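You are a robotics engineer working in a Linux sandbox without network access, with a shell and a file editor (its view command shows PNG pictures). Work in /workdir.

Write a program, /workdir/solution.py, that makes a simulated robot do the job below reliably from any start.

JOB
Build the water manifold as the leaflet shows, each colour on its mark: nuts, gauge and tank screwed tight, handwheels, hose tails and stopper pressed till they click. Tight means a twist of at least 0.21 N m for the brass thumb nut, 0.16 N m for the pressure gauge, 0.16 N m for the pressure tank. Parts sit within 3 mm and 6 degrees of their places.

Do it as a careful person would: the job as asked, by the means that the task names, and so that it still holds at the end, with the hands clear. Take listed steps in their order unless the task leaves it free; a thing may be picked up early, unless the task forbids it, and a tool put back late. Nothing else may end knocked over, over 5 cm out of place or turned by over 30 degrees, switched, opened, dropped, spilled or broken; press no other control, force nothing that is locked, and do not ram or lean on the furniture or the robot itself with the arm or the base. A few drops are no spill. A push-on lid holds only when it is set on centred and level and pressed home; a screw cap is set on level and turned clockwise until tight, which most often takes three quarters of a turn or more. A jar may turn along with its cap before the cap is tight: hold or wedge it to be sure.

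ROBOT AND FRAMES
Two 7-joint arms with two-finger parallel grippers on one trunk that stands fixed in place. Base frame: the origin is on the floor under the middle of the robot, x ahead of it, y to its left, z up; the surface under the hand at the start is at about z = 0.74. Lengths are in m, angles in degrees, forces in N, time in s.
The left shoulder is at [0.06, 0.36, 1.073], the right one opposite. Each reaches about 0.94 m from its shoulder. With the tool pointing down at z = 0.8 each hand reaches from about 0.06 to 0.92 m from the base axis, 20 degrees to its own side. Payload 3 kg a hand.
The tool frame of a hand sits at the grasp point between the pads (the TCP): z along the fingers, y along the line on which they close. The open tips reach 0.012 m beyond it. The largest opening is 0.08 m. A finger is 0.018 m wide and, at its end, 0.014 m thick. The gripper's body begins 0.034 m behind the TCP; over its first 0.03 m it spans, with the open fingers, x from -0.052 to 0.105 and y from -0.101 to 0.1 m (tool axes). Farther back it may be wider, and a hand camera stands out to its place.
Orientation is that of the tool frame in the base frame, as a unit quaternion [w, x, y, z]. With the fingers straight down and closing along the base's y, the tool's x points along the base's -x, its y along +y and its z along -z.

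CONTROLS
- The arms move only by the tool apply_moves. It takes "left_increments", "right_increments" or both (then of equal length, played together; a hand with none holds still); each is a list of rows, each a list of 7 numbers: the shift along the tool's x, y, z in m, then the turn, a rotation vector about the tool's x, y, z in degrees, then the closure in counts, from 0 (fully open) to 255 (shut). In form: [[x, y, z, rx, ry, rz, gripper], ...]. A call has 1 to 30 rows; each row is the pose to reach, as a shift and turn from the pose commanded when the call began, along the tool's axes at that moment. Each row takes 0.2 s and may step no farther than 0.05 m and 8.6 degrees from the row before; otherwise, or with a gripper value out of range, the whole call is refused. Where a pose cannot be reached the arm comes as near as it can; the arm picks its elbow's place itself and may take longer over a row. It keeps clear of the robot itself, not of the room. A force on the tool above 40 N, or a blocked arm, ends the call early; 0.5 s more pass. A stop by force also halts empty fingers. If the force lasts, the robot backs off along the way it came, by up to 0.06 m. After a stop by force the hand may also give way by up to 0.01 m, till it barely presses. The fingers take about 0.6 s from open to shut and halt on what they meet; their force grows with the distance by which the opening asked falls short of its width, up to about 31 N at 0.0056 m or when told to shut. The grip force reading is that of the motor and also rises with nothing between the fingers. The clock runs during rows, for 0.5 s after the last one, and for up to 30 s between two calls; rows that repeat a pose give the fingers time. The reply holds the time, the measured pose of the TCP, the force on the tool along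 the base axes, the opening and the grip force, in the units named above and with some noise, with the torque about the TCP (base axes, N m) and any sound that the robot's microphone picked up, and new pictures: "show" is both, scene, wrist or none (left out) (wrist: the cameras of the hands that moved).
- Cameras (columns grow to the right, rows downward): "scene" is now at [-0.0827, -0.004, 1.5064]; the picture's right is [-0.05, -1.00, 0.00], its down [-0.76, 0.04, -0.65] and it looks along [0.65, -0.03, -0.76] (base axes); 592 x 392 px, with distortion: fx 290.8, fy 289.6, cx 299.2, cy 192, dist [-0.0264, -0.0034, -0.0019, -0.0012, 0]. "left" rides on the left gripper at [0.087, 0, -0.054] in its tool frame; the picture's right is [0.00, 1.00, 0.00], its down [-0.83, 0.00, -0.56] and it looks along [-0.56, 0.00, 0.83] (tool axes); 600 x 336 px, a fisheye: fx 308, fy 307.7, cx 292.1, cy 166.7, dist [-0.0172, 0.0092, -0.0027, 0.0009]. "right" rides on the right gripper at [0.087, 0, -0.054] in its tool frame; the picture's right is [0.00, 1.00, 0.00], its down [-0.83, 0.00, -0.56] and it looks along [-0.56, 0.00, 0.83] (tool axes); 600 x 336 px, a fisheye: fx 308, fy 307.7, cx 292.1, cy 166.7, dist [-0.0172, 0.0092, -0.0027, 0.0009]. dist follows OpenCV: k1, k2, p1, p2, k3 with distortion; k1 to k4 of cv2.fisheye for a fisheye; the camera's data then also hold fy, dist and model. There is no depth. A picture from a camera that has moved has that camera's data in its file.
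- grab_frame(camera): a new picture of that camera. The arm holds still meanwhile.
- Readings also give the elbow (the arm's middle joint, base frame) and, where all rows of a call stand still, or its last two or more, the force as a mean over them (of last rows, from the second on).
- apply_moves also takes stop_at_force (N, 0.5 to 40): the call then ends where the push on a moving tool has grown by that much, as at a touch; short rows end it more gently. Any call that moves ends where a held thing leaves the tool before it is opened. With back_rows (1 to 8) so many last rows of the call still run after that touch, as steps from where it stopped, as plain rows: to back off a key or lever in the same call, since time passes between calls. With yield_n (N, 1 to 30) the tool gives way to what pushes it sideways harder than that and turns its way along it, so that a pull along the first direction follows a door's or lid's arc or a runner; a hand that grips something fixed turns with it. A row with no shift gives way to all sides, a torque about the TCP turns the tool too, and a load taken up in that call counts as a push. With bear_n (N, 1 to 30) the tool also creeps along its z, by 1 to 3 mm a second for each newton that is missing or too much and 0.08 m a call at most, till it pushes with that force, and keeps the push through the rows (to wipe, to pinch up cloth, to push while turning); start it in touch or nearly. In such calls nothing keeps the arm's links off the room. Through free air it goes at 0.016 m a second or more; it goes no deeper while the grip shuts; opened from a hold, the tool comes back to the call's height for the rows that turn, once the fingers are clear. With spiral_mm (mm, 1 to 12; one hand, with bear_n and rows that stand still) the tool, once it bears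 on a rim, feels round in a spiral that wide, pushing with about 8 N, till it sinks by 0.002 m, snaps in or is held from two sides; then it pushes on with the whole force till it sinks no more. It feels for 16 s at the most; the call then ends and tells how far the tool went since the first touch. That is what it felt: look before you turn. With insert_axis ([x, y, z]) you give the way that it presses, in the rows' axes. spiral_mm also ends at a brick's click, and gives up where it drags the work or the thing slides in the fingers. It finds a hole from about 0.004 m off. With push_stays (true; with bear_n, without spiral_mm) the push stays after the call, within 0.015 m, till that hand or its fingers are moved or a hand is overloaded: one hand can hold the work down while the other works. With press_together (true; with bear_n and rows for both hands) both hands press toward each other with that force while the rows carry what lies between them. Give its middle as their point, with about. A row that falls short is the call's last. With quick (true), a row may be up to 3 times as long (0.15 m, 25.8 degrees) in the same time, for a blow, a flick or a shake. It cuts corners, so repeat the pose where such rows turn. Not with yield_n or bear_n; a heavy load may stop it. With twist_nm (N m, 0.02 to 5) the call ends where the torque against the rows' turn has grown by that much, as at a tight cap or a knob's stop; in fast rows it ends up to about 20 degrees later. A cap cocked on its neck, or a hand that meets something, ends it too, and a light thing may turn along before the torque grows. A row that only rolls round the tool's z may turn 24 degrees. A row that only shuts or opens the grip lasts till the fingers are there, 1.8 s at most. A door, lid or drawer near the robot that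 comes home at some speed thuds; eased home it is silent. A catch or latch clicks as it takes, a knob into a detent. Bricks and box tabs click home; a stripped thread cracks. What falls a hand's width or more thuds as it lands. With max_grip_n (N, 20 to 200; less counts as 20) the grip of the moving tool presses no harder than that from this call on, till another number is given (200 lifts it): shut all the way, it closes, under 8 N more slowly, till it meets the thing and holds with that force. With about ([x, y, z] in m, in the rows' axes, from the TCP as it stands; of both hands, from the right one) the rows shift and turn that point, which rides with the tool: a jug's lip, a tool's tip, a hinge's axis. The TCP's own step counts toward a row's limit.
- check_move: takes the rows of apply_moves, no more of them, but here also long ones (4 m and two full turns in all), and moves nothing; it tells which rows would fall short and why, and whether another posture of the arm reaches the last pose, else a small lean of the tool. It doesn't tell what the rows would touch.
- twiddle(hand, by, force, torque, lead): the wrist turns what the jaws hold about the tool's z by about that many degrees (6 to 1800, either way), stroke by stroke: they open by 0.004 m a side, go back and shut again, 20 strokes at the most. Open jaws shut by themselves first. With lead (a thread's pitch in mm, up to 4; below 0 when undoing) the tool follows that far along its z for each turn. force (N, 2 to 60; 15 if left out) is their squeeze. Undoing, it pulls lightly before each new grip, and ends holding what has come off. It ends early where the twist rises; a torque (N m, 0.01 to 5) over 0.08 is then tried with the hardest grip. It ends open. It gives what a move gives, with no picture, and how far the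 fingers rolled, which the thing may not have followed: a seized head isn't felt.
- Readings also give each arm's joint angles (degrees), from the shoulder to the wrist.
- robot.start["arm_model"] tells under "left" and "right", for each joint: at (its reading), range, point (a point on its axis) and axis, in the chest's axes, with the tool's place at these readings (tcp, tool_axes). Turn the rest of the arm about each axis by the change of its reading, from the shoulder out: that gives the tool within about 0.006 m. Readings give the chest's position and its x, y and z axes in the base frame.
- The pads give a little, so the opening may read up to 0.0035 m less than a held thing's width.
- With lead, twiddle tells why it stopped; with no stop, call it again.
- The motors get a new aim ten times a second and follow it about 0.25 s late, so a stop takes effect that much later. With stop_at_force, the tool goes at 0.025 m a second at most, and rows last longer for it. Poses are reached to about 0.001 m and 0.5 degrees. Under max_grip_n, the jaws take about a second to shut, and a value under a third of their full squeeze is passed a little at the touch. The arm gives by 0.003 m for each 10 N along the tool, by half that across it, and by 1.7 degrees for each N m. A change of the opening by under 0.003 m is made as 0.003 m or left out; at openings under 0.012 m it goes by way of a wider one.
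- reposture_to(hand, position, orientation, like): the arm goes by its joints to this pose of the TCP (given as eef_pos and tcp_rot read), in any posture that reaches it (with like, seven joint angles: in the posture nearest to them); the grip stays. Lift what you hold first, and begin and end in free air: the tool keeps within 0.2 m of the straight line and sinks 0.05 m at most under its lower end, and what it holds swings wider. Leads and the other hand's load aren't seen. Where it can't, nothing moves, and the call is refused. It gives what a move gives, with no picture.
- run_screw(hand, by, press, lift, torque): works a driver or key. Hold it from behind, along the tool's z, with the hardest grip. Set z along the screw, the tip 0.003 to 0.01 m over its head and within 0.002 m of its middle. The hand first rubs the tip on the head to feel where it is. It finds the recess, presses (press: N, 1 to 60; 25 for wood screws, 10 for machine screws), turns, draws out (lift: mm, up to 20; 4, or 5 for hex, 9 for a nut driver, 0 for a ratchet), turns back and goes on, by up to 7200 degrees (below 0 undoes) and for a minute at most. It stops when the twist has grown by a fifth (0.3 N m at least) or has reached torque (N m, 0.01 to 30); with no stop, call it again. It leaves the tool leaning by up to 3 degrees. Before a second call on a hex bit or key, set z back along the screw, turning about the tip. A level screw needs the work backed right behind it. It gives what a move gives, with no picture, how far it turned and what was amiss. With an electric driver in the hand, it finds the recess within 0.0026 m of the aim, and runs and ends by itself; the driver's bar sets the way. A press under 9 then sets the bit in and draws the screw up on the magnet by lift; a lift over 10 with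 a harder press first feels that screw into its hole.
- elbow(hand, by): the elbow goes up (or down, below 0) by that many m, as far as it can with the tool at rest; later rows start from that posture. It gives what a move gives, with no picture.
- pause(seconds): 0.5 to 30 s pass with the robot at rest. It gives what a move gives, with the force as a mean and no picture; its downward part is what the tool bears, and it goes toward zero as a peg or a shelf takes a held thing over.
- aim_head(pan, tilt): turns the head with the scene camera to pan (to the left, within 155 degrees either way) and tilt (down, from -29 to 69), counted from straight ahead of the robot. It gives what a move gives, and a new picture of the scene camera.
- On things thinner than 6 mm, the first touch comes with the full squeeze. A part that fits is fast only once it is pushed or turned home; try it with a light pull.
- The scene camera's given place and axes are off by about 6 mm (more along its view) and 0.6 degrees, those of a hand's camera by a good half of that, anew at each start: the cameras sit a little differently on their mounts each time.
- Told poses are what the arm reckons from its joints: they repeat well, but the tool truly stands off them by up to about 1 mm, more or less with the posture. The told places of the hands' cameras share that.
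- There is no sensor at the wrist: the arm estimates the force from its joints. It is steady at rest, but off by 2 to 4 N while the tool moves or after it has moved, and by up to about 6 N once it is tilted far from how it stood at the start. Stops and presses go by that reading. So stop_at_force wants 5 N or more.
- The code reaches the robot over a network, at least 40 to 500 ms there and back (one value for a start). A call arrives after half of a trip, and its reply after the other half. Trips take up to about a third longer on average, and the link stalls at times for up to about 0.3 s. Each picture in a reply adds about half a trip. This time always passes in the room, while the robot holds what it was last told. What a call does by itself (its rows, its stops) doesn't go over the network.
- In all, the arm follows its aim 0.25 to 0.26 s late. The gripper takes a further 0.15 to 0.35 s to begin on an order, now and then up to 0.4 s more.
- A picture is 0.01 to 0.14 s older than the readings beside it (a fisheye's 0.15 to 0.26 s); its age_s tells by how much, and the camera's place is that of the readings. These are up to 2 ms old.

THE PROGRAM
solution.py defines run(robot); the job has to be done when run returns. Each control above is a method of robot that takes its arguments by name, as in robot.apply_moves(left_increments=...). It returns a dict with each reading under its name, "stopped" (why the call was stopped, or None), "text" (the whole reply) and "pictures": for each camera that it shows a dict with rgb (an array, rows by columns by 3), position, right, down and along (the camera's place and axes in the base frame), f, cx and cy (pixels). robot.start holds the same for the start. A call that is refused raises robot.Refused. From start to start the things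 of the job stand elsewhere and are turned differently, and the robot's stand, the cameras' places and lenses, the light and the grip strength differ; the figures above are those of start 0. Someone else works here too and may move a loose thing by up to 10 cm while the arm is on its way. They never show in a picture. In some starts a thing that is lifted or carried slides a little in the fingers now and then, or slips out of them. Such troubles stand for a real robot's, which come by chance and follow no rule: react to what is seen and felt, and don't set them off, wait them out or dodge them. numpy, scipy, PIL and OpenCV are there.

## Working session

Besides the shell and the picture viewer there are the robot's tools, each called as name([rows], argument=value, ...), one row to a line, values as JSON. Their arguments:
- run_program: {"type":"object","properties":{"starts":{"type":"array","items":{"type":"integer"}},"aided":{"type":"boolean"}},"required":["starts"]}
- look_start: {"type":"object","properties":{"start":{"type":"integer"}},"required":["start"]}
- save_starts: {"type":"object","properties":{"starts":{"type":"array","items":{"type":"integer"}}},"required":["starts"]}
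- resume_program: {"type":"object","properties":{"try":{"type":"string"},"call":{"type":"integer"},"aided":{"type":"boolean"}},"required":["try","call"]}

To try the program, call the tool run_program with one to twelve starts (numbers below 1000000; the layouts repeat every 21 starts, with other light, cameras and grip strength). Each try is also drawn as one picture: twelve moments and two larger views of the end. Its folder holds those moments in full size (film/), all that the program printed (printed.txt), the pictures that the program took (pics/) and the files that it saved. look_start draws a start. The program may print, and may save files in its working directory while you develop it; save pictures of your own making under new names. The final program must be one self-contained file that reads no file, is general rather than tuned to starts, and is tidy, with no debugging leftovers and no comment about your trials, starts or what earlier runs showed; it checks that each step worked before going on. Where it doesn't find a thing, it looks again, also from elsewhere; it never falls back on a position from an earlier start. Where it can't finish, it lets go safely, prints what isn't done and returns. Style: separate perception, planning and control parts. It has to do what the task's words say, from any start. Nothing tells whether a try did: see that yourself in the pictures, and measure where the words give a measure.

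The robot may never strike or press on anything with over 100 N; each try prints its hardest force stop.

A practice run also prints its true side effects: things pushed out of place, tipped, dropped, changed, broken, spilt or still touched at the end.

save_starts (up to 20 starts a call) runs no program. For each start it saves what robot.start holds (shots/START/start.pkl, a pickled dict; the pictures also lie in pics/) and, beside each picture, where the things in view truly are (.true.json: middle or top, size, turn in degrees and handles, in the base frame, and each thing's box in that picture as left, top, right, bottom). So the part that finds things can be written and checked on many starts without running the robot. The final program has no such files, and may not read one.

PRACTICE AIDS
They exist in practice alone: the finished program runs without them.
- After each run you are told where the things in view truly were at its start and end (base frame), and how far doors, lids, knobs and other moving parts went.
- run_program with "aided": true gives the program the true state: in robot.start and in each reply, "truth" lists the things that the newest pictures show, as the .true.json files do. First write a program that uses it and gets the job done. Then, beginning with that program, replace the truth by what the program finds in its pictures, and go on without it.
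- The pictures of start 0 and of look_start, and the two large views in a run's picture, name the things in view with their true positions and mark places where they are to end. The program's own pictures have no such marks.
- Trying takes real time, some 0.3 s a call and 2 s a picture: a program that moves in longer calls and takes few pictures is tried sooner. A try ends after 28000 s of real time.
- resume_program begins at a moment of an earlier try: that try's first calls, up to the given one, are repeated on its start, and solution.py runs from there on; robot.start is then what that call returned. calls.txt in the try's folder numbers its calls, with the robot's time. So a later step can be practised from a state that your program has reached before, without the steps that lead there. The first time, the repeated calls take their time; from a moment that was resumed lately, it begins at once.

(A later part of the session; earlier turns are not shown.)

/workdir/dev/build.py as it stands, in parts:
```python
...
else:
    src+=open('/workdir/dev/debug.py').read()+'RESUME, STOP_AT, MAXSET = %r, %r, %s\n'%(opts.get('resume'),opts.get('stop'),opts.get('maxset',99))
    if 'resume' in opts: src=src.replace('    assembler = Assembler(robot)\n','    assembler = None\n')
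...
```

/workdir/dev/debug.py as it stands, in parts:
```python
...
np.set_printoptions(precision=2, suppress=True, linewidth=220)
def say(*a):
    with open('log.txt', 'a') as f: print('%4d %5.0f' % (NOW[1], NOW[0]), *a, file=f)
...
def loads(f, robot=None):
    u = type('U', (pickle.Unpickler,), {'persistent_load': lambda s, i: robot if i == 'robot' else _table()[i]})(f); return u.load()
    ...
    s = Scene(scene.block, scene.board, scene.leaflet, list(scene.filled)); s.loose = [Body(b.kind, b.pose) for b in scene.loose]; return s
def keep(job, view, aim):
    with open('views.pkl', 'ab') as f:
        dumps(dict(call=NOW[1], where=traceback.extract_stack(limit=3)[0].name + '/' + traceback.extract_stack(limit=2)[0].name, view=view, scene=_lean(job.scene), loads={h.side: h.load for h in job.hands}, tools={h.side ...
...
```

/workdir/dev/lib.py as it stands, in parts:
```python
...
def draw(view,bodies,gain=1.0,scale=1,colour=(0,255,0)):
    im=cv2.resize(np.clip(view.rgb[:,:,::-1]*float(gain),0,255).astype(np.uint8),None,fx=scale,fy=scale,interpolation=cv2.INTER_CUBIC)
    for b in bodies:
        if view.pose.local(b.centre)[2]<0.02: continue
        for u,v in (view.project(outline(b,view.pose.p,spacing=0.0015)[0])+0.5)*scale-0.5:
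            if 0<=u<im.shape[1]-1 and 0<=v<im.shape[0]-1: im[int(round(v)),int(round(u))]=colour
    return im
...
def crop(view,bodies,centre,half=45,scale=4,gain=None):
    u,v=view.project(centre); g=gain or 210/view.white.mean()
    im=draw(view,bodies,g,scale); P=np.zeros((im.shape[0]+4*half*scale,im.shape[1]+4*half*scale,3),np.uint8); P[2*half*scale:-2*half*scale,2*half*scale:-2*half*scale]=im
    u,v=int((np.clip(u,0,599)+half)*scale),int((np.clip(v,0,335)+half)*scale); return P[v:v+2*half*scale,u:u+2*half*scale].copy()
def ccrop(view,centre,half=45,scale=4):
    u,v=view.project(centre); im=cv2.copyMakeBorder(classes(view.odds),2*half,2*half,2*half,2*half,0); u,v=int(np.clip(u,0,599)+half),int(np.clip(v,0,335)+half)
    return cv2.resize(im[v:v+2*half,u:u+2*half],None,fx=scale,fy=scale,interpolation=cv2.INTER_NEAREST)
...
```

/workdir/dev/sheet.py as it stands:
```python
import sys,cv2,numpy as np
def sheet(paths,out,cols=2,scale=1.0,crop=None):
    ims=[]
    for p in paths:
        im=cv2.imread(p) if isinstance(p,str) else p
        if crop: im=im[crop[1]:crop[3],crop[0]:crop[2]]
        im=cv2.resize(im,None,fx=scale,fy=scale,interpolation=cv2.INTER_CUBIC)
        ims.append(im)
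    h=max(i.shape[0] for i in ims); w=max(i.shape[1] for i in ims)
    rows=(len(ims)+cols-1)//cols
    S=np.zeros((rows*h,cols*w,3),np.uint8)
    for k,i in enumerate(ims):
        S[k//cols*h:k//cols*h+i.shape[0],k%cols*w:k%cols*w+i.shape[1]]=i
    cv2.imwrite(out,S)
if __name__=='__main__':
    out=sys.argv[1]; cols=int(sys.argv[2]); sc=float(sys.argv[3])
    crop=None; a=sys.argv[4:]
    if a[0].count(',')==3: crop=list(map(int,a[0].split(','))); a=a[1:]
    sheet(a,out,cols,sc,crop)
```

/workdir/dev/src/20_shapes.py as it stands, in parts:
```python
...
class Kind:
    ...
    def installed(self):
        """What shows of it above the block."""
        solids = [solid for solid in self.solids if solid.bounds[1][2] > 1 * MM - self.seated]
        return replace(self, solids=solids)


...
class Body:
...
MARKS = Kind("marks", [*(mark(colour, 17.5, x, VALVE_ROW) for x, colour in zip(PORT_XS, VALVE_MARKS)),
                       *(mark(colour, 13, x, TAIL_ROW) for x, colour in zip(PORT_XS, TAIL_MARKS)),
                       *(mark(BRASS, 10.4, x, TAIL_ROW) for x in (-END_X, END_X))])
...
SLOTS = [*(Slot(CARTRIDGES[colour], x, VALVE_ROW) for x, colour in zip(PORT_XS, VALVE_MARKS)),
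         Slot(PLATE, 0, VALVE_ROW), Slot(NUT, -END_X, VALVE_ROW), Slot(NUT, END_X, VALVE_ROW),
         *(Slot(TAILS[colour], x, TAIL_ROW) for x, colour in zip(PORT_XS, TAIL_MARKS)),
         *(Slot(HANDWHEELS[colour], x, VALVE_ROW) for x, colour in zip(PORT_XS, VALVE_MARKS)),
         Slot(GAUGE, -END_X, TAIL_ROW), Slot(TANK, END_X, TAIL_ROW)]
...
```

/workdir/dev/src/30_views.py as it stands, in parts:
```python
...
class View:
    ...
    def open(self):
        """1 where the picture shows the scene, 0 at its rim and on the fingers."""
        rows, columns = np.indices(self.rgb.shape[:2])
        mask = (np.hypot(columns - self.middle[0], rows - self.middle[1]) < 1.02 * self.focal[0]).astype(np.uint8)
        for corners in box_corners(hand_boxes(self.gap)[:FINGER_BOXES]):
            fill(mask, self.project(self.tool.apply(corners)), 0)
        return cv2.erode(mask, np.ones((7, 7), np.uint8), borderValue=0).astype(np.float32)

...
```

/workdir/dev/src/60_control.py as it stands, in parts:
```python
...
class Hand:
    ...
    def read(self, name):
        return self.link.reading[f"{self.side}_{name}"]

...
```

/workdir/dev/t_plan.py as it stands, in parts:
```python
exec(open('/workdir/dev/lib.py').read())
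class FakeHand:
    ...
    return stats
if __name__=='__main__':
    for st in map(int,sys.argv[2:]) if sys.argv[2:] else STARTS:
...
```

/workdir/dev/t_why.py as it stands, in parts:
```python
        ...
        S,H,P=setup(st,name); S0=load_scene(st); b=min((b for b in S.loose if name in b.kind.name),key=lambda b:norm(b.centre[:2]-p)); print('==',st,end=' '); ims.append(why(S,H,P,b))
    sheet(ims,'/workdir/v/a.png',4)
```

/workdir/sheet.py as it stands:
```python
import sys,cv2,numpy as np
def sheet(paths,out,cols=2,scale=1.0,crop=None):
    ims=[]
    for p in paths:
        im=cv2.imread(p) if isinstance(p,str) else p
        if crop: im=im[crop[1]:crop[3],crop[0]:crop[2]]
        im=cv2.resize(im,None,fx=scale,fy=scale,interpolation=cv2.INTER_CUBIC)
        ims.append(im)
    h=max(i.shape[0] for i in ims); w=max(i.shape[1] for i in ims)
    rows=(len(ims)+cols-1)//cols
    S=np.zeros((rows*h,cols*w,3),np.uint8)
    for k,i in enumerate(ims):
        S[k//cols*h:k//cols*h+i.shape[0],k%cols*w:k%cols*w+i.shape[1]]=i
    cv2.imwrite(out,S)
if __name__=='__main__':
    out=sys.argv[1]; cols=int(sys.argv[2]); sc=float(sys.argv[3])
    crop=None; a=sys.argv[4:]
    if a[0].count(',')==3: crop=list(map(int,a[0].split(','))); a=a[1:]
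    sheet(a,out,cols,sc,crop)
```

run_program(starts=[1,4,10], aided=true)

```text
start 1: the program ran to its end; ended at 169 s after 97 calls; force stops 1, the hardest at 40 N; side effects: wm valve0 is still touched; picture: runs/013_start1/film.png
truly, at the start (base frame, m): manifold block middle [0.578, 0.023, 0.789], turned -90.0 degrees; valve cartridge middle [0.363, -0.196, 0.77], turned -96.0 degrees; valve cartridge middle [0.567, -0.272, 0.779], turned -57.0 degrees; valve cartridge middle [0.503, 0.426, 0.779], turned 45.0 degrees; valve cartridge middle [0.578, 0.416, 0.779], turned 19.0 degrees; keeper plate middle [0.448, 0.022, 0.759], turned -90.0 degrees; valve handwheel middle [0.417, -0.164, 0.756], turned -165.0 degrees; hose tail middle [0.403, -0.261, 0.759], turned -32.0 degrees; valve handwheel middle [0.501, -0.352, 0.756], turned 128.0 degrees; hose tail middle [0.652, -0.306, 0.76], turned 77.0 degrees; valve handwheel middle [0.389, 0.147, 0.753], turned -132.0 degrees; hose tail middle [0.402, 0.318, 0.76], turned -95.0 degrees; valve handwheel middle [0.663, 0.434, 0.756], turned 106.0 degrees; blanking stopper middle [0.363, 0.035, 0.749], turned 134.0 degrees; brass thumb nut middle [0.43, 0.416, 0.757], turned -43.0 degrees; brass thumb nut middle [0.561, -0.382, 0.757], turned 104.0 degrees
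truly, at the end (base frame, m): manifold block middle [0.578, 0.023, 0.789], turned -90.0 degrees; valve cartridge middle [0.538, -0.402, 1.207], turned -124.0 degrees; valve cartridge middle [0.55, 0.102, 0.805], turned -30.0 degrees; valve cartridge middle [0.503, 0.426, 0.779], turned 45.0 degrees; valve cartridge middle [0.578, 0.416, 0.779], turned 19.0 degrees; keeper plate middle [0.448, 0.022, 0.759], turned -90.0 degrees; valve handwheel middle [0.417, -0.164, 0.756], turned -165.0 degrees; hose tail middle [0.403, -0.261, 0.759], turned -32.0 degrees; valve handwheel middle [0.501, -0.352, 0.756], turned 128.0 degrees; hose tail middle [0.652, -0.306, 0.76], turned 77.0 degrees; valve handwheel middle [0.389, 0.147, 0.753], turned -132.0 degrees; hose tail middle [0.402, 0.318, 0.76], turned -95.0 degrees; valve handwheel middle [0.663, 0.434, 0.756], turned 106.0 degrees; blanking stopper middle [0.363, 0.035, 0.749], turned 134.0 degrees; brass thumb nut middle [0.43, 0.416, 0.757], turned -43.0 degrees; brass thumb nut middle [0.561, -0.382, 0.757], turned 104.0 degrees
Stopped: too many setbacks (dev).
The right hand could not get clear: the arm did not get to its pose.
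Not done: blue cartridge at -78 mm along the block; blue cartridge at -26 mm along the block; red cartridge at +26 mm along the block; red cartridge at +78 mm along the block; keeper plate at +0 mm along the block; thumb nut at -134 mm along the block; thumb nut at +134 mm along the block; blue hose tail at -78 mm along the block; blue hose tail at -26 mm along the block; red hose tail at +26 mm along the block; blanking stopper at +78 mm along the block; blue handwheel at -78 mm along the block; blue handwheel at -26 mm along the block; red handwheel at +26 mm along the block; red handwheel at +78 mm along the block; pressure gauge at -134 mm along the block; pressure tank at +134 mm along the block.

start 4: the program ran to its end; ended at 238 s after 115 calls; force stops 0; side effects: wm valve0 is still touched; picture: runs/013_start4/film.png
truly, at the start (base frame, m): manifold block middle [0.605, -0.11, 0.789], turned -90.0 degrees; valve cartridge middle [0.793, -0.496, 0.755], turned 86.0 degrees; valve cartridge middle [0.747, -0.425, 0.779], turned 167.0 degrees; valve cartridge middle [0.522, 0.285, 0.779], turned 89.0 degrees; valve cartridge middle [0.633, 0.108, 0.779], turned -141.0 degrees; keeper plate middle [0.475, -0.11, 0.759], turned -90.0 degrees; valve handwheel middle [0.418, -0.411, 0.753], turned 44.0 degrees; hose tail middle [0.69, -0.43, 0.759], turned -168.0 degrees; valve handwheel middle [0.499, -0.45, 0.756], turned -145.0 degrees; hose tail middle [0.503, -0.306, 0.759], turned 179.0 degrees; valve handwheel middle [0.449, 0.284, 0.756], turned 72.0 degrees; hose tail middle [0.412, 0.027, 0.75], turned 87.0 degrees; valve handwheel middle [0.474, 0.089, 0.756], turned -6.0 degrees; blanking stopper middle [0.57,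 0.292, 0.758], turned -176.0 degrees; brass thumb nut middle [0.625, 0.183, 0.757], turned -93.0 degrees; brass thumb nut middle [0.597, -0.491, 0.757], turned -130.0 degrees
truly, at the end (base frame, m): manifold block middle [0.605, -0.11, 0.789], turned -90.0 degrees; valve cartridge middle [0.541, 0.399, 1.21], turned -99.0 degrees; valve cartridge middle [0.578, -0.032, 0.805], turned -165.0 degrees; valve cartridge middle [0.522, 0.285, 0.779], turned 89.0 degrees; valve cartridge middle [0.633, 0.108, 0.779], turned -141.0 degrees; keeper plate middle [0.475, -0.11, 0.759], turned -90.0 degrees; valve handwheel middle [0.418, -0.411, 0.753], turned 44.0 degrees; hose tail middle [0.69, -0.43, 0.759], turned -168.0 degrees; valve handwheel middle [0.499, -0.45, 0.756], turned -145.0 degrees; hose tail middle [0.503, -0.306, 0.759], turned 179.0 degrees; valve handwheel middle [0.449, 0.284, 0.756], turned 72.0 degrees; hose tail middle [0.412, 0.027, 0.75], turned 87.0 degrees; valve handwheel middle [0.474, 0.089, 0.756], turned -6.0 degrees; blanking stopper middle [0.57, 0.292, 0.758], turned -176.0 degrees; brass thumb nut middle [0.625, 0.183, 0.757], turned -93.0 degrees; brass thumb nut middle [0.597, -0.491, 0.757], turned -130.0 degrees
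Stopped: too many setbacks (dev).
The left hand could not get clear: the arm did not get to its pose.
Not done: blue cartridge at -78 mm along the block; blue cartridge at -26 mm along the block; red cartridge at +26 mm along the block; red cartridge at +78 mm along the block; keeper plate at +0 mm along the block; thumb nut at -134 mm along the block; thumb nut at +134 mm along the block; blue hose tail at -78 mm along the block; blue hose tail at -26 mm along the block; red hose tail at +26 mm along the block; blanking stopper at +78 mm along the block; blue handwheel at -78 mm along the block; blue handwheel at -26 mm along the block; red handwheel at +26 mm along the block; red handwheel at +78 mm along the block; pressure gauge at -134 mm along the block; pressure tank at +134 mm along the block.

start 10: the program ran to its end; ended at 217 s after 111 calls; force stops 1, the hardest at 40 N; side effects: none; picture: runs/013_start10/film.png
truly, at the start (base frame, m): manifold block middle [0.555, -0.06, 0.789], turned -90.0 degrees; valve cartridge middle [0.641, -0.523, 0.755], turned -13.0 degrees; valve cartridge middle [0.413, -0.475, 0.779], turned 35.0 degrees; valve cartridge middle [0.517, 0.394, 0.756], turned -14.0 degrees; valve cartridge middle [0.584, 0.315, 0.779], turned 150.0 degrees; keeper plate middle [0.425, -0.06, 0.759], turned -90.0 degrees; valve handwheel middle [0.4, -0.257, 0.756], turned 47.0 degrees; hose tail middle [0.578, -0.345, 0.759], turned -112.0 degrees; valve handwheel middle [0.359, -0.128, 0.75], turned -8.0 degrees; hose tail middle [0.357, -0.337, 0.75], turned 173.0 degrees; valve handwheel middle [0.358, -0.008, 0.748], turned -12.0 degrees; hose tail middle [0.413, 0.32, 0.76], turned -59.0 degrees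; valve handwheel middle [0.643, 0.33, 0.756], turned 156.0 degrees; blanking stopper middle [0.49, 0.198, 0.758], turned 152.0 degrees; brass thumb nut middle [0.394, 0.131, 0.757], turned 37.0 degrees; brass thumb nut middle [0.715, -0.478, 0.75], turned -48.0 degrees
truly, at the end (base frame, m): manifold block middle [0.556, -0.06, 0.789], turned -90.0 degrees; valve cartridge middle [0.617, 0.15, 0.779], turned 77.0 degrees; valve cartridge middle [0.528, 0.019, 0.805], turned 94.0 degrees; valve cartridge middle [0.517, 0.394, 0.756], turned -14.0 degrees; valve cartridge middle [0.585, 0.315, 0.779], turned 150.0 degrees; keeper plate middle [0.426, -0.06, 0.759], turned -90.0 degrees; valve handwheel middle [0.401, -0.257, 0.756], turned 47.0 degrees; hose tail middle [0.578, -0.345, 0.76], turned -112.0 degrees; valve handwheel middle [0.358, -0.128, 0.75], turned -9.0 degrees; hose tail middle [0.357, -0.337, 0.75], turned 173.0 degrees; valve handwheel middle [0.358, -0.008, 0.748], turned -12.0 degrees; hose tail middle [0.414, 0.32, 0.76], turned -59.0 degrees; valve handwheel middle [0.644, 0.33, 0.756], turned 156.0 degrees; blanking stopper middle [0.491, 0.198, 0.758], turned 151.0 degrees; brass thumb nut middle [0.395, 0.131, 0.757], turned 37.0 degrees; brass thumb nut middle [0.716, -0.478, 0.75], turned -48.0 degrees
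Stopped: too many setbacks (dev).
Not done: blue cartridge at -78 mm along the block; blue cartridge at -26 mm along the block; red cartridge at +26 mm along the block; red cartridge at +78 mm along the block; keeper plate at +0 mm along the block; thumb nut at -134 mm along the block; thumb nut at +134 mm along the block; blue hose tail at -78 mm along the block; blue hose tail at -26 mm along the block; red hose tail at +26 mm along the block; blanking stopper at +78 mm along the block; blue handwheel at -78 mm along the block; blue handwheel at -26 mm along the block; red handwheel at +26 mm along the block; red handwheel at +78 mm along the block; pressure gauge at -134 mm along the block; pressure tank at +134 mm along the block.
```

```bash
cd /workdir; cut -c1-250 runs/013_start1/log.txt
```

```text
   8    11 block 0.64
  46    59 survey agreement 0.93 [0.58 0.02 0.8 ] -89.59505820262638
  46    59 board 0.59
  46    59 leaflet 0.87
  46    59 plate 0.84 0.77 [0.45 0.02 0.76] 0.07677468928369466
  46    59 scene: keeper plate [448  24 760] t0 y90 | pressure tank [ 766 -269  765] t91 y-20 | blanking stopper [363  36 748] t78 y46 | pressure gauge [695 325 775] t0 y63 | blue hose tail [ 403 -260  758] t91 y-123 | red hose tail [403 319 759] t90
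  46    59 ===== blue cartridge at -78 mm along the block real 110
  46    59 aim R blue cartridge t0 y162 (0.568 -0.271 0.794) spin 30 tilt 0 open 27 cost 5
  50    95 confirm blue cartridge ag 0.74 share 0.63 shift [-0.14  0.03 -0.  ]
  50    95 pick R blue cartridge t0 y-153 (0.567 -0.271 0.794) spin 30 tilt 0 open 27 cost 4
  57   104 aim R  (0.550 0.102 0.819) spin 60 tilt 0 open 25 cost 4
  59   108 load blue cartridge ag 0.62 n 38 was [ 0.12  0.   44.58] [ 0. -0. -1.] is [ 0.79  0.48 44.41] [-0.04 -0.   -1.  ]
  59   108 block ag 0.94 n 176 [-0.48 -0.   -0.  ] -0.03
  61   113 height -23.4 entered -24.0 off [ 0.1  -0.15]
  61   113 height -23.4 entered -24.0 off [ 0.1  -0.15]
  62   115 aim R  (0.549 0.102 0.847) spin 50 tilt 0 open 0 cost 3
  64   117 block ag 0.97 n 231 [ 0.09 -0.01  0.  ] 0.04
  64   117 slot blue cartridge at -78 mm along the block ag 0.12 n 11 share -0.04 [ 0.   -0.   -0.44]
  64   117 SETBACK the blue cartridge is not in its place
  71   127 block ag 0.94 n 558 [0.39 0.13 0.  ] -0.02
  71   127 scene: keeper plate [448  24 760] t0 y90 | pressure tank [ 766 -269  765] t91 y-20 | blanking stopper [363  36 748] t78 y46 | pressure gauge [695 325 775] t0 y63 | blue hose tail [ 403 -260  758] t91 y-123 | red hose tail [403 319 759] t90
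  71   127 aim R blue cartridge t0 y96 (0.363 -0.194 0.785) spin 45 tilt 0 open 27 cost 5
  75   134 confirm blue cartridge ag 0.64 share 0.64 shift [ 0.28  0.13 -0.  ]
  75   134 pick R blue cartridge t0 y-148 (0.364 -0.194 0.785) spin 45 tilt 0 open 27 cost 4
  80   141 aim R  (0.550 0.102 0.820) spin 52 tilt 0 open 25 cost 4
  82   144    > apply_moves {} stopped in row 12 (right hand): the force on the tool passed its limit at 40 N (the readings are from after the stop); the commanded pose is []
  82   144 SETBACK the arm did not get to its pose
  89   154 block ag 0.94 n 541 [-0.01  0.11  0.  ] 0.0
  89   154 scene: keeper plate [448  24 760] t0 y90 | pressure tank [ 766 -269  765] t91 y-20 | blanking stopper [363  36 748] t78 y46 | pressure gauge [695 325 775] t0 y63 | blue hose tail [ 403 -260  758] t91 y-123 | red hose tail [403 319 759] t90
  89   154 aim R  (0.550 0.102 0.820) spin 67 tilt 0 open 25 cost 5
  93   162 SETBACK the arm did not get to its pose
  93   162 aim R blue cartridge t0 y135 (0.693 -0.035 0.794) spin 45 tilt 0 open 21 cost 1
```

```bash
cd /workdir; cat > dev/rv.py <<'E'
exec(open('/workdir/dev/lib.py').read())
exec(open('/workdir/dev/debug.py').read().replace("def say(*a):","def _say(*a):").replace("def keep(","def _keep("))
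def records(run):
    R=[]
    with open(glob.glob(f'/workdir/runs/{run}*/views.pkl')[0] if '_' not in run else f'/workdir/runs/{run}/views.pkl','rb') as f:
        while True:
            try: R.append(loads(f))
            except EOFError: break
    return R
def held(r): return [Body(l.kind,r['tools'][s]@l.pose) for s,l in r.get('loads',{}).items() if l]
def full(r,view=None,scale=1,extra=()):
    v=view or r['view']; S=r['scene']
    im=draw(v,[Body(MARKS,S.block)]+[S.installed(s) for s in S.filled]+S.loose+held(r)+list(extra),215/v.white.mean(),scale)
    cv2.putText(im,'%d %s'%(r['call'],r['where']),(5,15),0,0.5,(255,255,255),1); return im
if __name__=='__main__':
    R=records(sys.argv[1]); want=[int(a) for a in sys.argv[2:]]
    if not want: print([(r['call'],r['where']) for r in R])
    else: sheet([full(r,v) for r in R if r['call'] in want for v in r.get('views',[r.get('view')])],'/workdir/v/a.png',2 if len(want)<5 else 3)
E
python3 dev/rv.py 013_start1; python3 dev/rv.py 013_start1 50 59 64 75; sed -n '46,66p' runs/013_start1/calls.log | cut -c1-260; tail -3 runs/013_start1/calls.txt; grep -c . runs/013_start1/calls.log
```

```text
[(46, 'survey'), (50, 'fetch/hover'), (59, 'seat/hover'), (64, 'finish/hover'), (64, 'finish/inspect'), (71, 'survey'), (75, 'fetch/hover'), (89, 'survey')]
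80 141.2 180 r apply_moves 4 {} [0.3626, -0.1954, 0.8152] spin 44.9 tilt 0.0 gap 0.0115 F [-1.3, -1.0, -0.4] T [0.15, -0.17, 0.02] q [23.9, 3.6, 4.2, 165.4, -1.4, 11.1, -15.3] elb [0.1512, -0.3131, 1.383]  []
82 144.4 187 r apply_moves 13 {} [0.5463, 0.0964, 0.8738] spin 52.2 tilt 1.0 gap 0.0115 F [-2.6, -2.4, 2.6] T [-0.05, -0.06, -0.03] q [34.3, 35.0, 10.0, 98.8, -7.6, 47.8, -4.4] elb [0.2571, -0.2081, 1.2851] stopped in row 12 (right hand): the force on the tool
83 145.8 189 r apply_moves 4 {} [0.5468, 0.0962, 0.9238] spin 52.1 tilt 0.9 gap 0.0115 F [-1.6, -0.1, -1.9] T [-0.02, 0.06, -0.02] q [33.7, 30.6, 10.8, 98.0, -6.6, 53.0, -5.0] elb [0.2429, -0.2191, 1.304]  []
85 149.3 194 r apply_moves 14 {} [0.5397, -0.401, 1.2205] spin 20.2 tilt 0.1 gap 0.0115 F [-1.3, -0.1, -0.7] T [0.01, -0.03, 0.1] q [6.6, -14.6, -10.0, 112.4, -2.5, 81.9, -23.0] elb [0.06, -0.3742, 1.3991]  []
87 152.0 198 l apply_moves 10 {} [0.5381, 0.1661, 0.9519] spin -0.0 tilt 19.8 gap 0.08 F [0.8, -1.2, 0.0] T [0.09, 0.16, 0.05] q [7.1, 13.6, 13.4, 117.3, 3.9, 68.1, 18.5] elb [0.209, 0.3221, 1.3611]  []
89 153.9 202 l apply_moves 6 {} [0.5376, 0.0262, 0.9522] spin 0.3 tilt 19.9 gap 0.08 F [-0.5, -0.7, 0.8] T [0.08, 0.04, -0.05] q [16.0, 23.6, 17.7, 103.5, 4.4, 70.4, 31.6] elb [0.2441, 0.281, 1.331]  []
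91 157.7 207 l apply_moves 12 {} [0.5411, 0.4008, 1.221] spin -20.0 tilt 0.2 gap 0.08 F [-0.3, -1.3, -0.2] T [0.06, -0.07, 0.01] q [-3.3, -14.2, -1.4, 112.1, -0.1, 82.0, -24.7] elb [0.062, 0.362, 1.3999]  []
93 161.9 215 r apply_moves 17 {} [0.55, 0.1083, 0.8807] spin 67.6 tilt 1.3 gap 0.0115 F [0.2, -0.2, 35.0] T [-0.06, -0.21, 0.01] q [34.6, 35.2, 10.4, 98.0, -8.5, 46.3, -18.7] elb [0.2561, -0.207, 1.2841]  []
95 164.7 223 r apply_moves 9 {} [0.6883, -0.0419, 0.8016] spin 44.6 tilt 1.4 gap 0.0115 F [-1.3, -1.6, -1.0] T [0.17, -0.01, 0.02] q [23.9, 48.2, 3.6, 86.6, -3.8, 46.7, -15.7] elb [0.3241, -0.238, 1.222]  []
97 168.7 230 r apply_moves 15 {} [0.5397, -0.4014, 1.221] spin 19.9 tilt 0.3 gap 0.0115 F [-1.8, -1.8, -1.5] T [0.17, -0.15, 0.12] q [4.8, -14.4, -8.5, 112.1, -1.9, 82.2, -23.2] elb [0.062, -0.372, 1.3989]  []
95 164.7 s apply_moves
96 165.2 s check_move
97 168.7 s apply_moves
55
```

View /workdir/v/a.png

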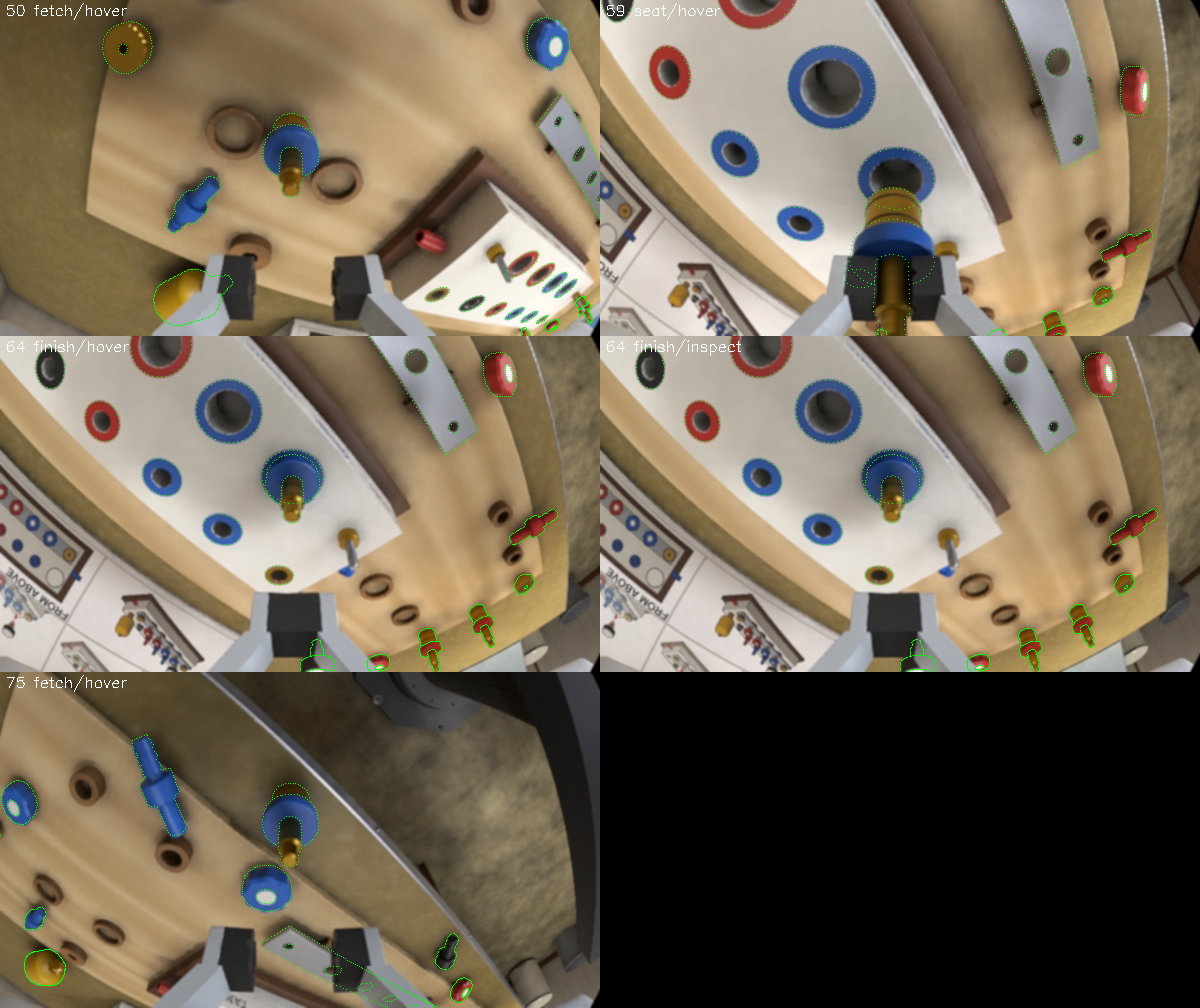

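```bash
cd /workdir; cut -c1-200 runs/013_start4/log.txt | tail -n +6;  cut -c1-200 runs/013_start10/log.txt | tail -n +6; cat > /tmp/t3.py <<'E'
exec(open('/workdir/dev/rv.py').read().split("if __name__")[0])
ims=[]
for run in ('013_start1','013_start4','013_start10'):
    for r in records(run):
        if r['where']=='finish/inspect':
            v=r['view']; b=r['scene'].installed(SLOTS[0]); ims+=[crop(v,[],b.centre,50,3),ccrop(v,b.centre,50,3)]
        if r['where']=='seat/hover':
            v=r['view']; b=held(r)[0]; ims+=[crop(v,[],b.centre,50,3),ccrop(v,b.centre,50,3)]
sheet(ims,'/workdir/v/a.png',4)
E
python3 /tmp/t3.py
```

```text
  46    72 scene: keeper plate [ 474 -111  759] t0 y-91 | pressure tank [ 741 -123  774] t91 y-130 | pressure gauge [720  84 773] t0 y-78 | red hose tail [411  25 750] t90 y-92 | blue hose tail [ 689 
  46    72 ===== blue cartridge at -78 mm along the block real 122
  46    72 aim R blue cartridge t0 y158 (0.745 -0.426 0.794) spin 15 tilt 0 open 27 cost 6
  50   110 confirm blue cartridge ag 0.77 share 0.67 shift [-0.29 -0.59 -0.01]
  50   110 pick R blue cartridge t0 y-124 (0.745 -0.427 0.794) spin 15 tilt 0 open 27 cost 5
  57   122    > apply_moves {} stopped in row 4 (right hand): the held thing left the tool; the commanded pose is now the measured one []
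  57   122 SETBACK the blue cartridge slipped out of the hand
  62   130 block ag 0.84 n 147 [0.38 0.17 0.  ] -0.08
  62   130 scene: keeper plate [ 474 -111  759] t0 y-91 | pressure tank [ 741 -123  774] t91 y-130 | pressure gauge [720  84 773] t0 y-78 | red hose tail [411  25 750] t90 y-92 | blue hose tail [ 689 
  62   130 aim R blue cartridge t0 y-97 (0.745 -0.424 0.794) spin 45 tilt 0 open 27 cost 5
  64   134 confirm blue cartridge ag 0.74 share 0.61 shift [-0.55 -0.15 -0.01]
  64   134 pick R blue cartridge t0 y-114 (0.744 -0.424 0.794) spin 45 tilt 0 open 27 cost 5
  71   145 aim R  (0.577 -0.033 0.819) spin 78 tilt 0 open 25 cost 1
  73   149 load blue cartridge ag 0.63 n 38 was [ 0.03  0.   44.35] [ 0. -0. -1.] is [ 1.06  0.16 44.56] [-0.03  0.   -1.  ]
  73   149 block ag 0.90 n 156 [-1.   -0.78 -0.  ] 0.01
  76   156 height -23.4 entered -24.0 off [ 0.75 -0.34]
  76   156 height -23.4 entered -24.0 off [ 0.75 -0.34]
  77   158 aim R  (0.576 -0.034 0.847) spin 70 tilt 0 open 0 cost 0
  79   161 block ag 0.93 n 181 [ 0.27  0.33 -0.  ] 0.02
  79   161 slot blue cartridge at -78 mm along the block ag 0.13 n 12 share 0.02 [ 0.04 -0.02 -1.14]
  79   161 SETBACK the blue cartridge is not in its place
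  86   173 block ag 0.91 n 563 [1.08 0.17 0.  ] 0.07
  86   173 scene: keeper plate [ 474 -111  759] t0 y-91 | pressure tank [ 741 -123  774] t91 y-130 | pressure gauge [720  84 773] t0 y-78 | red hose tail [411  25 750] t90 y-92 | blue hose tail [ 689 
  86   173 aim R blue cartridge t81 y-6 (0.773 -0.495 0.755) spin -6 tilt 0 open 39 cost 27
  90   185 confirm blue cartridge ag 0.84 share 0.92 shift [-0.1   0.16 -0.  ]
  90   185 pick R blue cartridge t81 y-5 (0.773 -0.494 0.755) spin -5 tilt 0 open 39 cost 26
  97   197 aim R  (0.500 0.000 0.950) spin 90 tilt 41 open 33 cost 0
 101   208 load blue cartridge ag 0.57 n 81 was [11.52  0.    4.02] [-0.99 -0.   -0.16] is [10.32 -0.12  4.88] [-0.99 -0.   -0.15]
 107   220 aim L  (0.577 -0.033 0.820) spin -150 tilt 0 open 25 cost 2
 111   228 SETBACK the arm did not get to its pose
 111   228 aim L blue cartridge t0 y-90 (0.719 0.009 0.794) spin 180 tilt 0 open 21 cost 4
  46    61 scene: keeper plate [424 -58 760] t0 y90 | pressure tank [696 -74 774] t92 y122 | pressure gauge [736 222 766] t0 y160 | blue hose tail [ 357 -337  750] t90 y-97 | blue handwheel [ 358 -128
  46    61 ===== blue cartridge at -78 mm along the block real 113
  46    61 aim R blue cartridge t0 y74 (0.414 -0.474 0.794) spin -0 tilt 0 open 27 cost 6
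  50    97 confirm blue cartridge ag 0.71 share 0.72 shift [-0.3   0.04 -0.01]
  50    97 pick R blue cartridge t0 y-175 (0.413 -0.474 0.794) spin -0 tilt 0 open 27 cost 5
  57   107 aim R  (0.526 0.019 0.820) spin 57 tilt 0 open 25 cost 2
  59   112 load blue cartridge ag 0.67 n 41 was [-0.21  0.   44.64] [-0.  0. -1.] is [ 0.87  0.02 44.63] [-0.03  0.   -1.  ]
  59   112 block ag 0.93 n 178 [-0.95 -0.35 -0.  ] -0.0
  62   116 height -2.5 entered -24.0 off [0.3  0.08]
  64   135    > apply_moves {'bear_n': 12, 'spiral_mm': 4}  ['the right tool went since the first touch: [0.001, 0.0016, -0.0007]']
  64   135 height -24.9 entered -24.0 off [0.95 0.65]
  65   138 SETBACK the arm did not get to its pose
  72   148 block ag 0.94 n 565 [2.08 0.23 0.  ] -0.14
  72   148 scene: keeper plate [424 -58 760] t0 y90 | pressure tank [696 -74 774] t92 y122 | pressure gauge [736 222 766] t0 y160 | blue hose tail [ 357 -337  750] t90 y-97 | blue handwheel [ 358 -128
  72   148 aim L  (0.527 0.019 0.848) spin 0 tilt 0 open 0 cost 3
  74   151 block ag 0.92 n 274 [-0.55 -0.18 -0.  ] -0.01
  74   151 slot blue cartridge at -78 mm along the block ag 0.19 n 18 share -0.13 [-0.03  0.07 -6.54]
  74   151 SETBACK the blue cartridge is not in its place
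  79   157 block ag 0.92 n 577 [0.78 0.4  0.  ] 0.07
  79   157 scene: keeper plate [424 -58 760] t0 y90 | pressure tank [696 -74 774] t92 y122 | pressure gauge [736 222 766] t0 y160 | blue hose tail [ 357 -337  750] t90 y-97 | blue handwheel [ 358 -128
  79   157 aim R blue cartridge t81 y-91 (0.641 -0.503 0.755) spin -91 tilt 0 open 39 cost 28
  83   168 confirm blue cartridge ag 0.94 share 0.89 shift [-0.03  0.41  0.02]
  83   168 pick R blue cartridge t82 y-90 (0.641 -0.502 0.754) spin -90 tilt 0 open 39 cost 26
  90   178 aim R  (0.469 0.000 0.950) spin 90 tilt 41 open 33 cost 0
  94   187 load blue cartridge ag 0.55 n 73 was [12.84  0.    4.42] [-0.99 -0.   -0.14] is [13.67 -0.01  4.33] [-0.99 -0.01 -0.15]
 100   197 aim L  (0.527 0.019 0.820) spin -148 tilt 0 open 25 cost 0
 104   204    > apply_moves {} stopped in row 14 (left hand): the force on the tool passed its limit at 40 N (the readings are from after the stop); the commanded pose is  []
 104   204 SETBACK the arm did not get to its pose
 104   204 aim L blue cartridge t0 y-45 (0.616 0.152 0.794) spin -135 tilt 0 open 21 cost 1
 106   207 load blue cartridge ag 0.80 n 48 was [ 0.07  0.   44.61] [ 0.  0. -1.] is [ 0.5  -1.04 43.96] [-0.02  0.01 -1.  ]
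```

View /workdir/v/a.png

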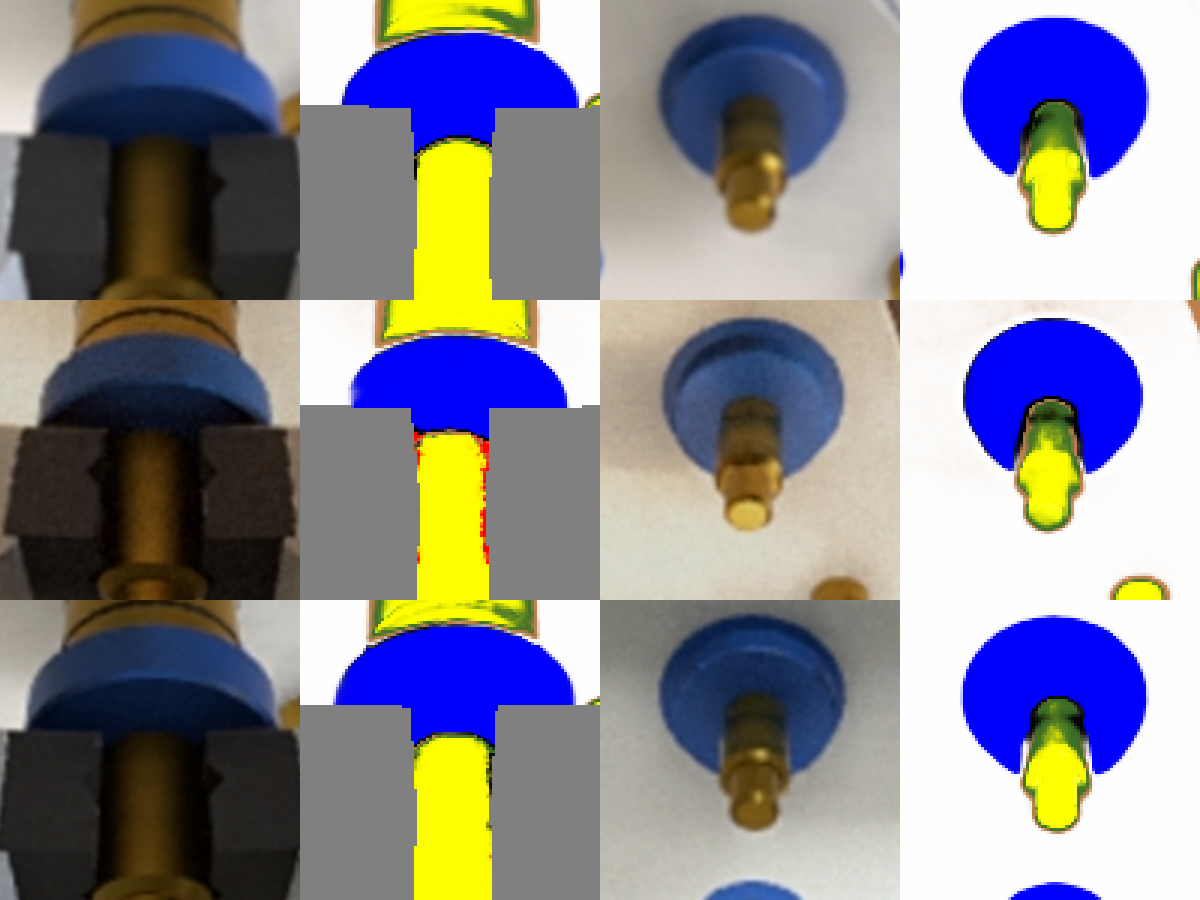

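```bash
cd /workdir; awk '$1>=50 && $1<=66' runs/013_start10/calls.log | cut -c1-300 | sed 's/ q \[.*elb \[[^]]*\]//'; echo;  awk '$1>=50 && $1<=58 || $1>=90 && $1<=111' runs/013_start4/calls.log | sed 's/ q \[.*elb \[[^]]*\]//' | cut -c1-260; sed -n '60,66p' runs/013_start10/calls.txt
```

```text
50 97.4 136 r apply_moves 12 {} [0.4145, -0.4745, 0.8639] spin 0.1 tilt 0.5 gap 0.0278 F [-0.1, 1.0, -0.2] T [-0.12, 0.04, 0.03]  []
52 99.5 138 r apply_moves 3 {} [0.4125, -0.4747, 0.8401] spin -0.2 tilt 0.1 gap 0.0278 F [-1.0, 0.9, 0.9] T [0.07, -0.03, -0.01]  []
53 102.2 140 r apply_moves 10 {'stop_at_force': 9} [0.4131, -0.476, 0.7949] spin -0.3 tilt 0.5 gap 0.0278 F [1.7, -0.8, -0.5] T [0.17, 0.38, -0.07]  []
54 103.2 140 r apply_moves 2 {} [0.4135, -0.4747, 0.7944] spin -0.3 tilt 0.2 gap 0.0278 F [-0.2, 0.7, -1.1] T [0.0, -0.06, 0.06]  []
55 104.3 142 r apply_moves 2 {} [0.4127, -0.475, 0.7942] spin -0.3 tilt 0.2 gap 0.0278 F [-0.3, -0.7, -0.4] T [0.18, 0.0, 0.14]  []
56 105.9 144 r apply_moves 2 {'max_grip_n': 200} [0.4127, -0.4751, 0.7942] spin -0.3 tilt 0.1 gap 0.0115 F [-0.2, -0.9, -0.3] T [0.17, 0.01, 0.13]  []
57 107.4 146 r apply_moves 4 {} [0.4124, -0.4752, 0.8241] spin -0.3 tilt 0.2 gap 0.0115 F [-0.4, -0.2, 0.2] T [0.13, -0.06, -0.11]  []
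59 111.6 152 r apply_moves 16 {} [0.5261, 0.0177, 0.8585] spin 56.3 tilt 0.2 gap 0.0115 F [0.0, 1.4, 0.1] T [-0.07, 0.12, 0.09]  []
60 112.8 154 r apply_moves 2 {} [0.5259, 0.0173, 0.8496] spin 56.3 tilt 1.6 gap 0.0115 F [-0.3, -1.0, -1.1] T [0.16, 0.09, 0.12]  []
61 113.8 155 r apply_moves 2 {} [0.5273, 0.0166, 0.8481] spin 56.3 tilt 1.6 gap 0.0115 F [0.9, 0.7, -1.4] T [0.01, 0.23, 0.08]  []
62 115.6 157 r apply_moves 17 {'stop_at_force': 7} [0.5267, 0.017, 0.8422] spin 56.3 tilt 1.6 gap 0.0115 F [0.6, -1.0, 0.8] T [0.15, 0.09, -0.01] stopped in row 6 (right hand): the force on the tool changed by as much as was
63 116.8 160 r apply_moves 3 {} [0.5267, 0.017, 0.8422] spin 56.3 tilt 1.6 gap 0.0115 F [0.6, -1.0, 0.7] T [0.16, 0.09, 0.0]  []
64 135.3 202 r apply_moves 2 {'bear_n': 12, 'spiral_mm': 4} [0.5276, 0.0181, 0.8198] spin 59.7 tilt 0.9 gap 0.0115 F [-1.4, -9.7, 10.9] T [-0.16, 0.18, 0.03]  ['the right tool went since the first touch: [0.001, 0.0016, -0.
65 137.8 206 r apply_moves 4 {} [0.5252, 0.0226, 0.8514] spin 59.7 tilt 1.4 gap 0.0255 F [0.6, -0.6, -0.1] T [0.08, 0.12, 0.08]  []
66 139.2 207 r apply_moves 4 {} [0.524, 0.0218, 0.9022] spin 59.7 tilt 1.4 gap 0.0255 F [0.7, 0.3, -1.3] T [-0.01, 0.18, -0.02]  []

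50 110.3 145 r apply_moves 12 {} [0.747, -0.4278, 0.867] spin 15.1 tilt 0.8 gap 0.0275 F [-0.1, 0.7, -1.7] T [-0.02, 0.01, 0.21]  []
52 113.4 148 r apply_moves 3 {} [0.746, -0.4266, 0.8409] spin 15.1 tilt 0.3 gap 0.0275 F [0.7, -0.4, -0.8] T [0.09, 0.09, 0.19]  []
53 116.3 150 r apply_moves 10 {'stop_at_force': 9} [0.7457, -0.4263, 0.7943] spin 14.6 tilt 0.3 gap 0.0275 F [1.1, -0.3, 0.2] T [-0.1, 0.02, 0.3]  []
54 117.5 151 r apply_moves 2 {} [0.7467, -0.4264, 0.7951] spin 15.1 tilt 0.3 gap 0.0275 F [0.8, 0.6, -0.9] T [-0.22, 0.05, 0.13]  []
55 118.8 152 r apply_moves 2 {} [0.7457, -0.4263, 0.7951] spin 15.1 tilt 0.3 gap 0.0275 F [1.2, 0.0, -0.3] T [-0.18, 0.05, 0.14]  []
56 120.4 154 r apply_moves 2 {'max_grip_n': 200} [0.7458, -0.4263, 0.7951] spin 15.1 tilt 0.3 gap 0.0112 F [1.1, 0.3, -0.4] T [-0.19, 0.05, 0.15]  []
57 122.2 156 r apply_moves 4 {} [0.7462, -0.4264, 0.8256] spin 15.1 tilt 0.3 gap 0.0 F [0.7, 1.0, -2.5] T [-0.08, -0.03, -0.1] stopped in row 4 (right hand): the held thing left the tool; the commanded pose is now the measured one []
58 123.8 157 r apply_moves 4 {} [0.7461, -0.4263, 0.8747] spin 15.1 tilt 0.3 gap 0.0 F [0.4, 1.0, -1.8] T [-0.21, 0.03, -0.09]  []
90 185.1 229 r apply_moves 14 {} [0.7737, -0.495, 0.826] spin -5.5 tilt 0.2 gap 0.039 F [0.6, 0.2, 1.0] T [0.09, 0.05, 0.07]  []
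92 188.6 234 r apply_moves 3 {} [0.7742, -0.4948, 0.8008] spin -5.5 tilt 0.2 gap 0.039 F [-0.5, 0.2, -0.4] T [-0.05, 0.05, 0.2]  []
93 191.2 236 r apply_moves 9 {'stop_at_force': 9} [0.7732, -0.4941, 0.7566] spin -5.5 tilt 0.3 gap 0.039 F [0.4, 0.4, -0.1] T [-0.09, 0.06, 0.18]  []
94 192.5 237 r apply_moves 2 {} [0.7743, -0.494, 0.7558] spin -5.5 tilt 0.3 gap 0.039 F [-0.4, 0.5, -0.4] T [-0.13, -0.01, 0.14]  []
95 193.7 238 r apply_moves 2 {} [0.7743, -0.4953, 0.7557] spin -5.0 tilt 0.6 gap 0.039 F [-0.3, 1.1, -1.3] T [-0.14, 0.07, 0.24]  []
96 195.4 240 r apply_moves 2 {'max_grip_n': 200} [0.7734, -0.4953, 0.7561] spin -5.0 tilt 0.6 gap 0.022 F [0.3, 0.7, -1.1] T [0.0, 0.12, 0.21]  []
97 197.0 242 r apply_moves 4 {} [0.7735, -0.4949, 0.7858] spin -5.0 tilt 0.6 gap 0.022 F [0.4, 0.3, -2.4] T [0.02, 0.05, 0.04]  []
99 203.0 254 r apply_moves 19 {} [0.5017, 0.0018, 0.9483] spin 89.9 tilt 40.5 gap 0.022 F [0.7, -0.4, -3.7] T [0.34, 0.06, -0.08]  []
101 208.2 262 l apply_moves 15 {} [0.4954, 0.0693, 1.0275] spin -90.3 tilt 40.3 gap 0.0253 F [-1.9, 1.7, 1.9] T [-0.13, -0.15, -0.09]  []
102 209.7 265 l apply_moves 2 {} [0.4998, 0.0596, 1.0092] spin -90.4 tilt 41.3 gap 0.0253 F [-1.5, 1.7, 1.9] T [-0.16, -0.03, -0.09]  []
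103 212.8 269 l apply_moves 11 {'stop_at_force': 9} [0.498, 0.0267, 0.9722] spin -90.5 tilt 40.7 gap 0.0253 F [-1.5, 2.0, 3.8] T [-0.01, 0.06, -0.1]  []
104 214.0 271 l apply_moves 2 {} [0.5001, 0.0265, 0.9716] spin -90.3 tilt 41.1 gap 0.0253 F [-2.2, 2.4, 2.8] T [-0.1, -0.01, 0.05]  []
105 215.3 272 l apply_moves 2 {} [0.4992, 0.0266, 0.9714] spin -90.3 tilt 41.1 gap 0.0253 F [-1.6, 2.5, 2.7] T [-0.13, -0.05, -0.1]  []
106 217.0 274 l apply_moves 2 {'max_grip_n': 200} [0.5, 0.0268, 0.9714] spin -90.3 tilt 41.1 gap 0.0114 F [0.6, 2.0, 2.6] T [-0.14, -0.16, 0.01]  []
107 219.7 278 r apply_moves 6 {} [0.5009, -0.0432, 1.001] spin 89.9 tilt 40.1 gap 0.033 F [0.0, 0.9, -1.8] T [0.08, 0.11, -0.03]  []
109 224.3 288 r apply_moves 13 {} [0.5405, -0.4003, 1.2201] spin 19.7 tilt 0.3 gap 0.033 F [0.2, 0.6, -1.1] T [-0.19, 0.17, 0.0]  []
111 228.5 298 l apply_moves 15 {} [0.5781, -0.0363, 0.8803] spin -150.3 tilt 0.1 gap 0.0115 F [-8.1, 6.8, 36.4] T [0.3, 0.43, -0.18]  []
60 112.8 s apply_moves
61 113.8 s apply_moves
62 115.6 s apply_moves
63 116.8 s apply_moves
64 135.3 s apply_moves
65 137.8 s apply_moves
66 139.2 s apply_moves
```

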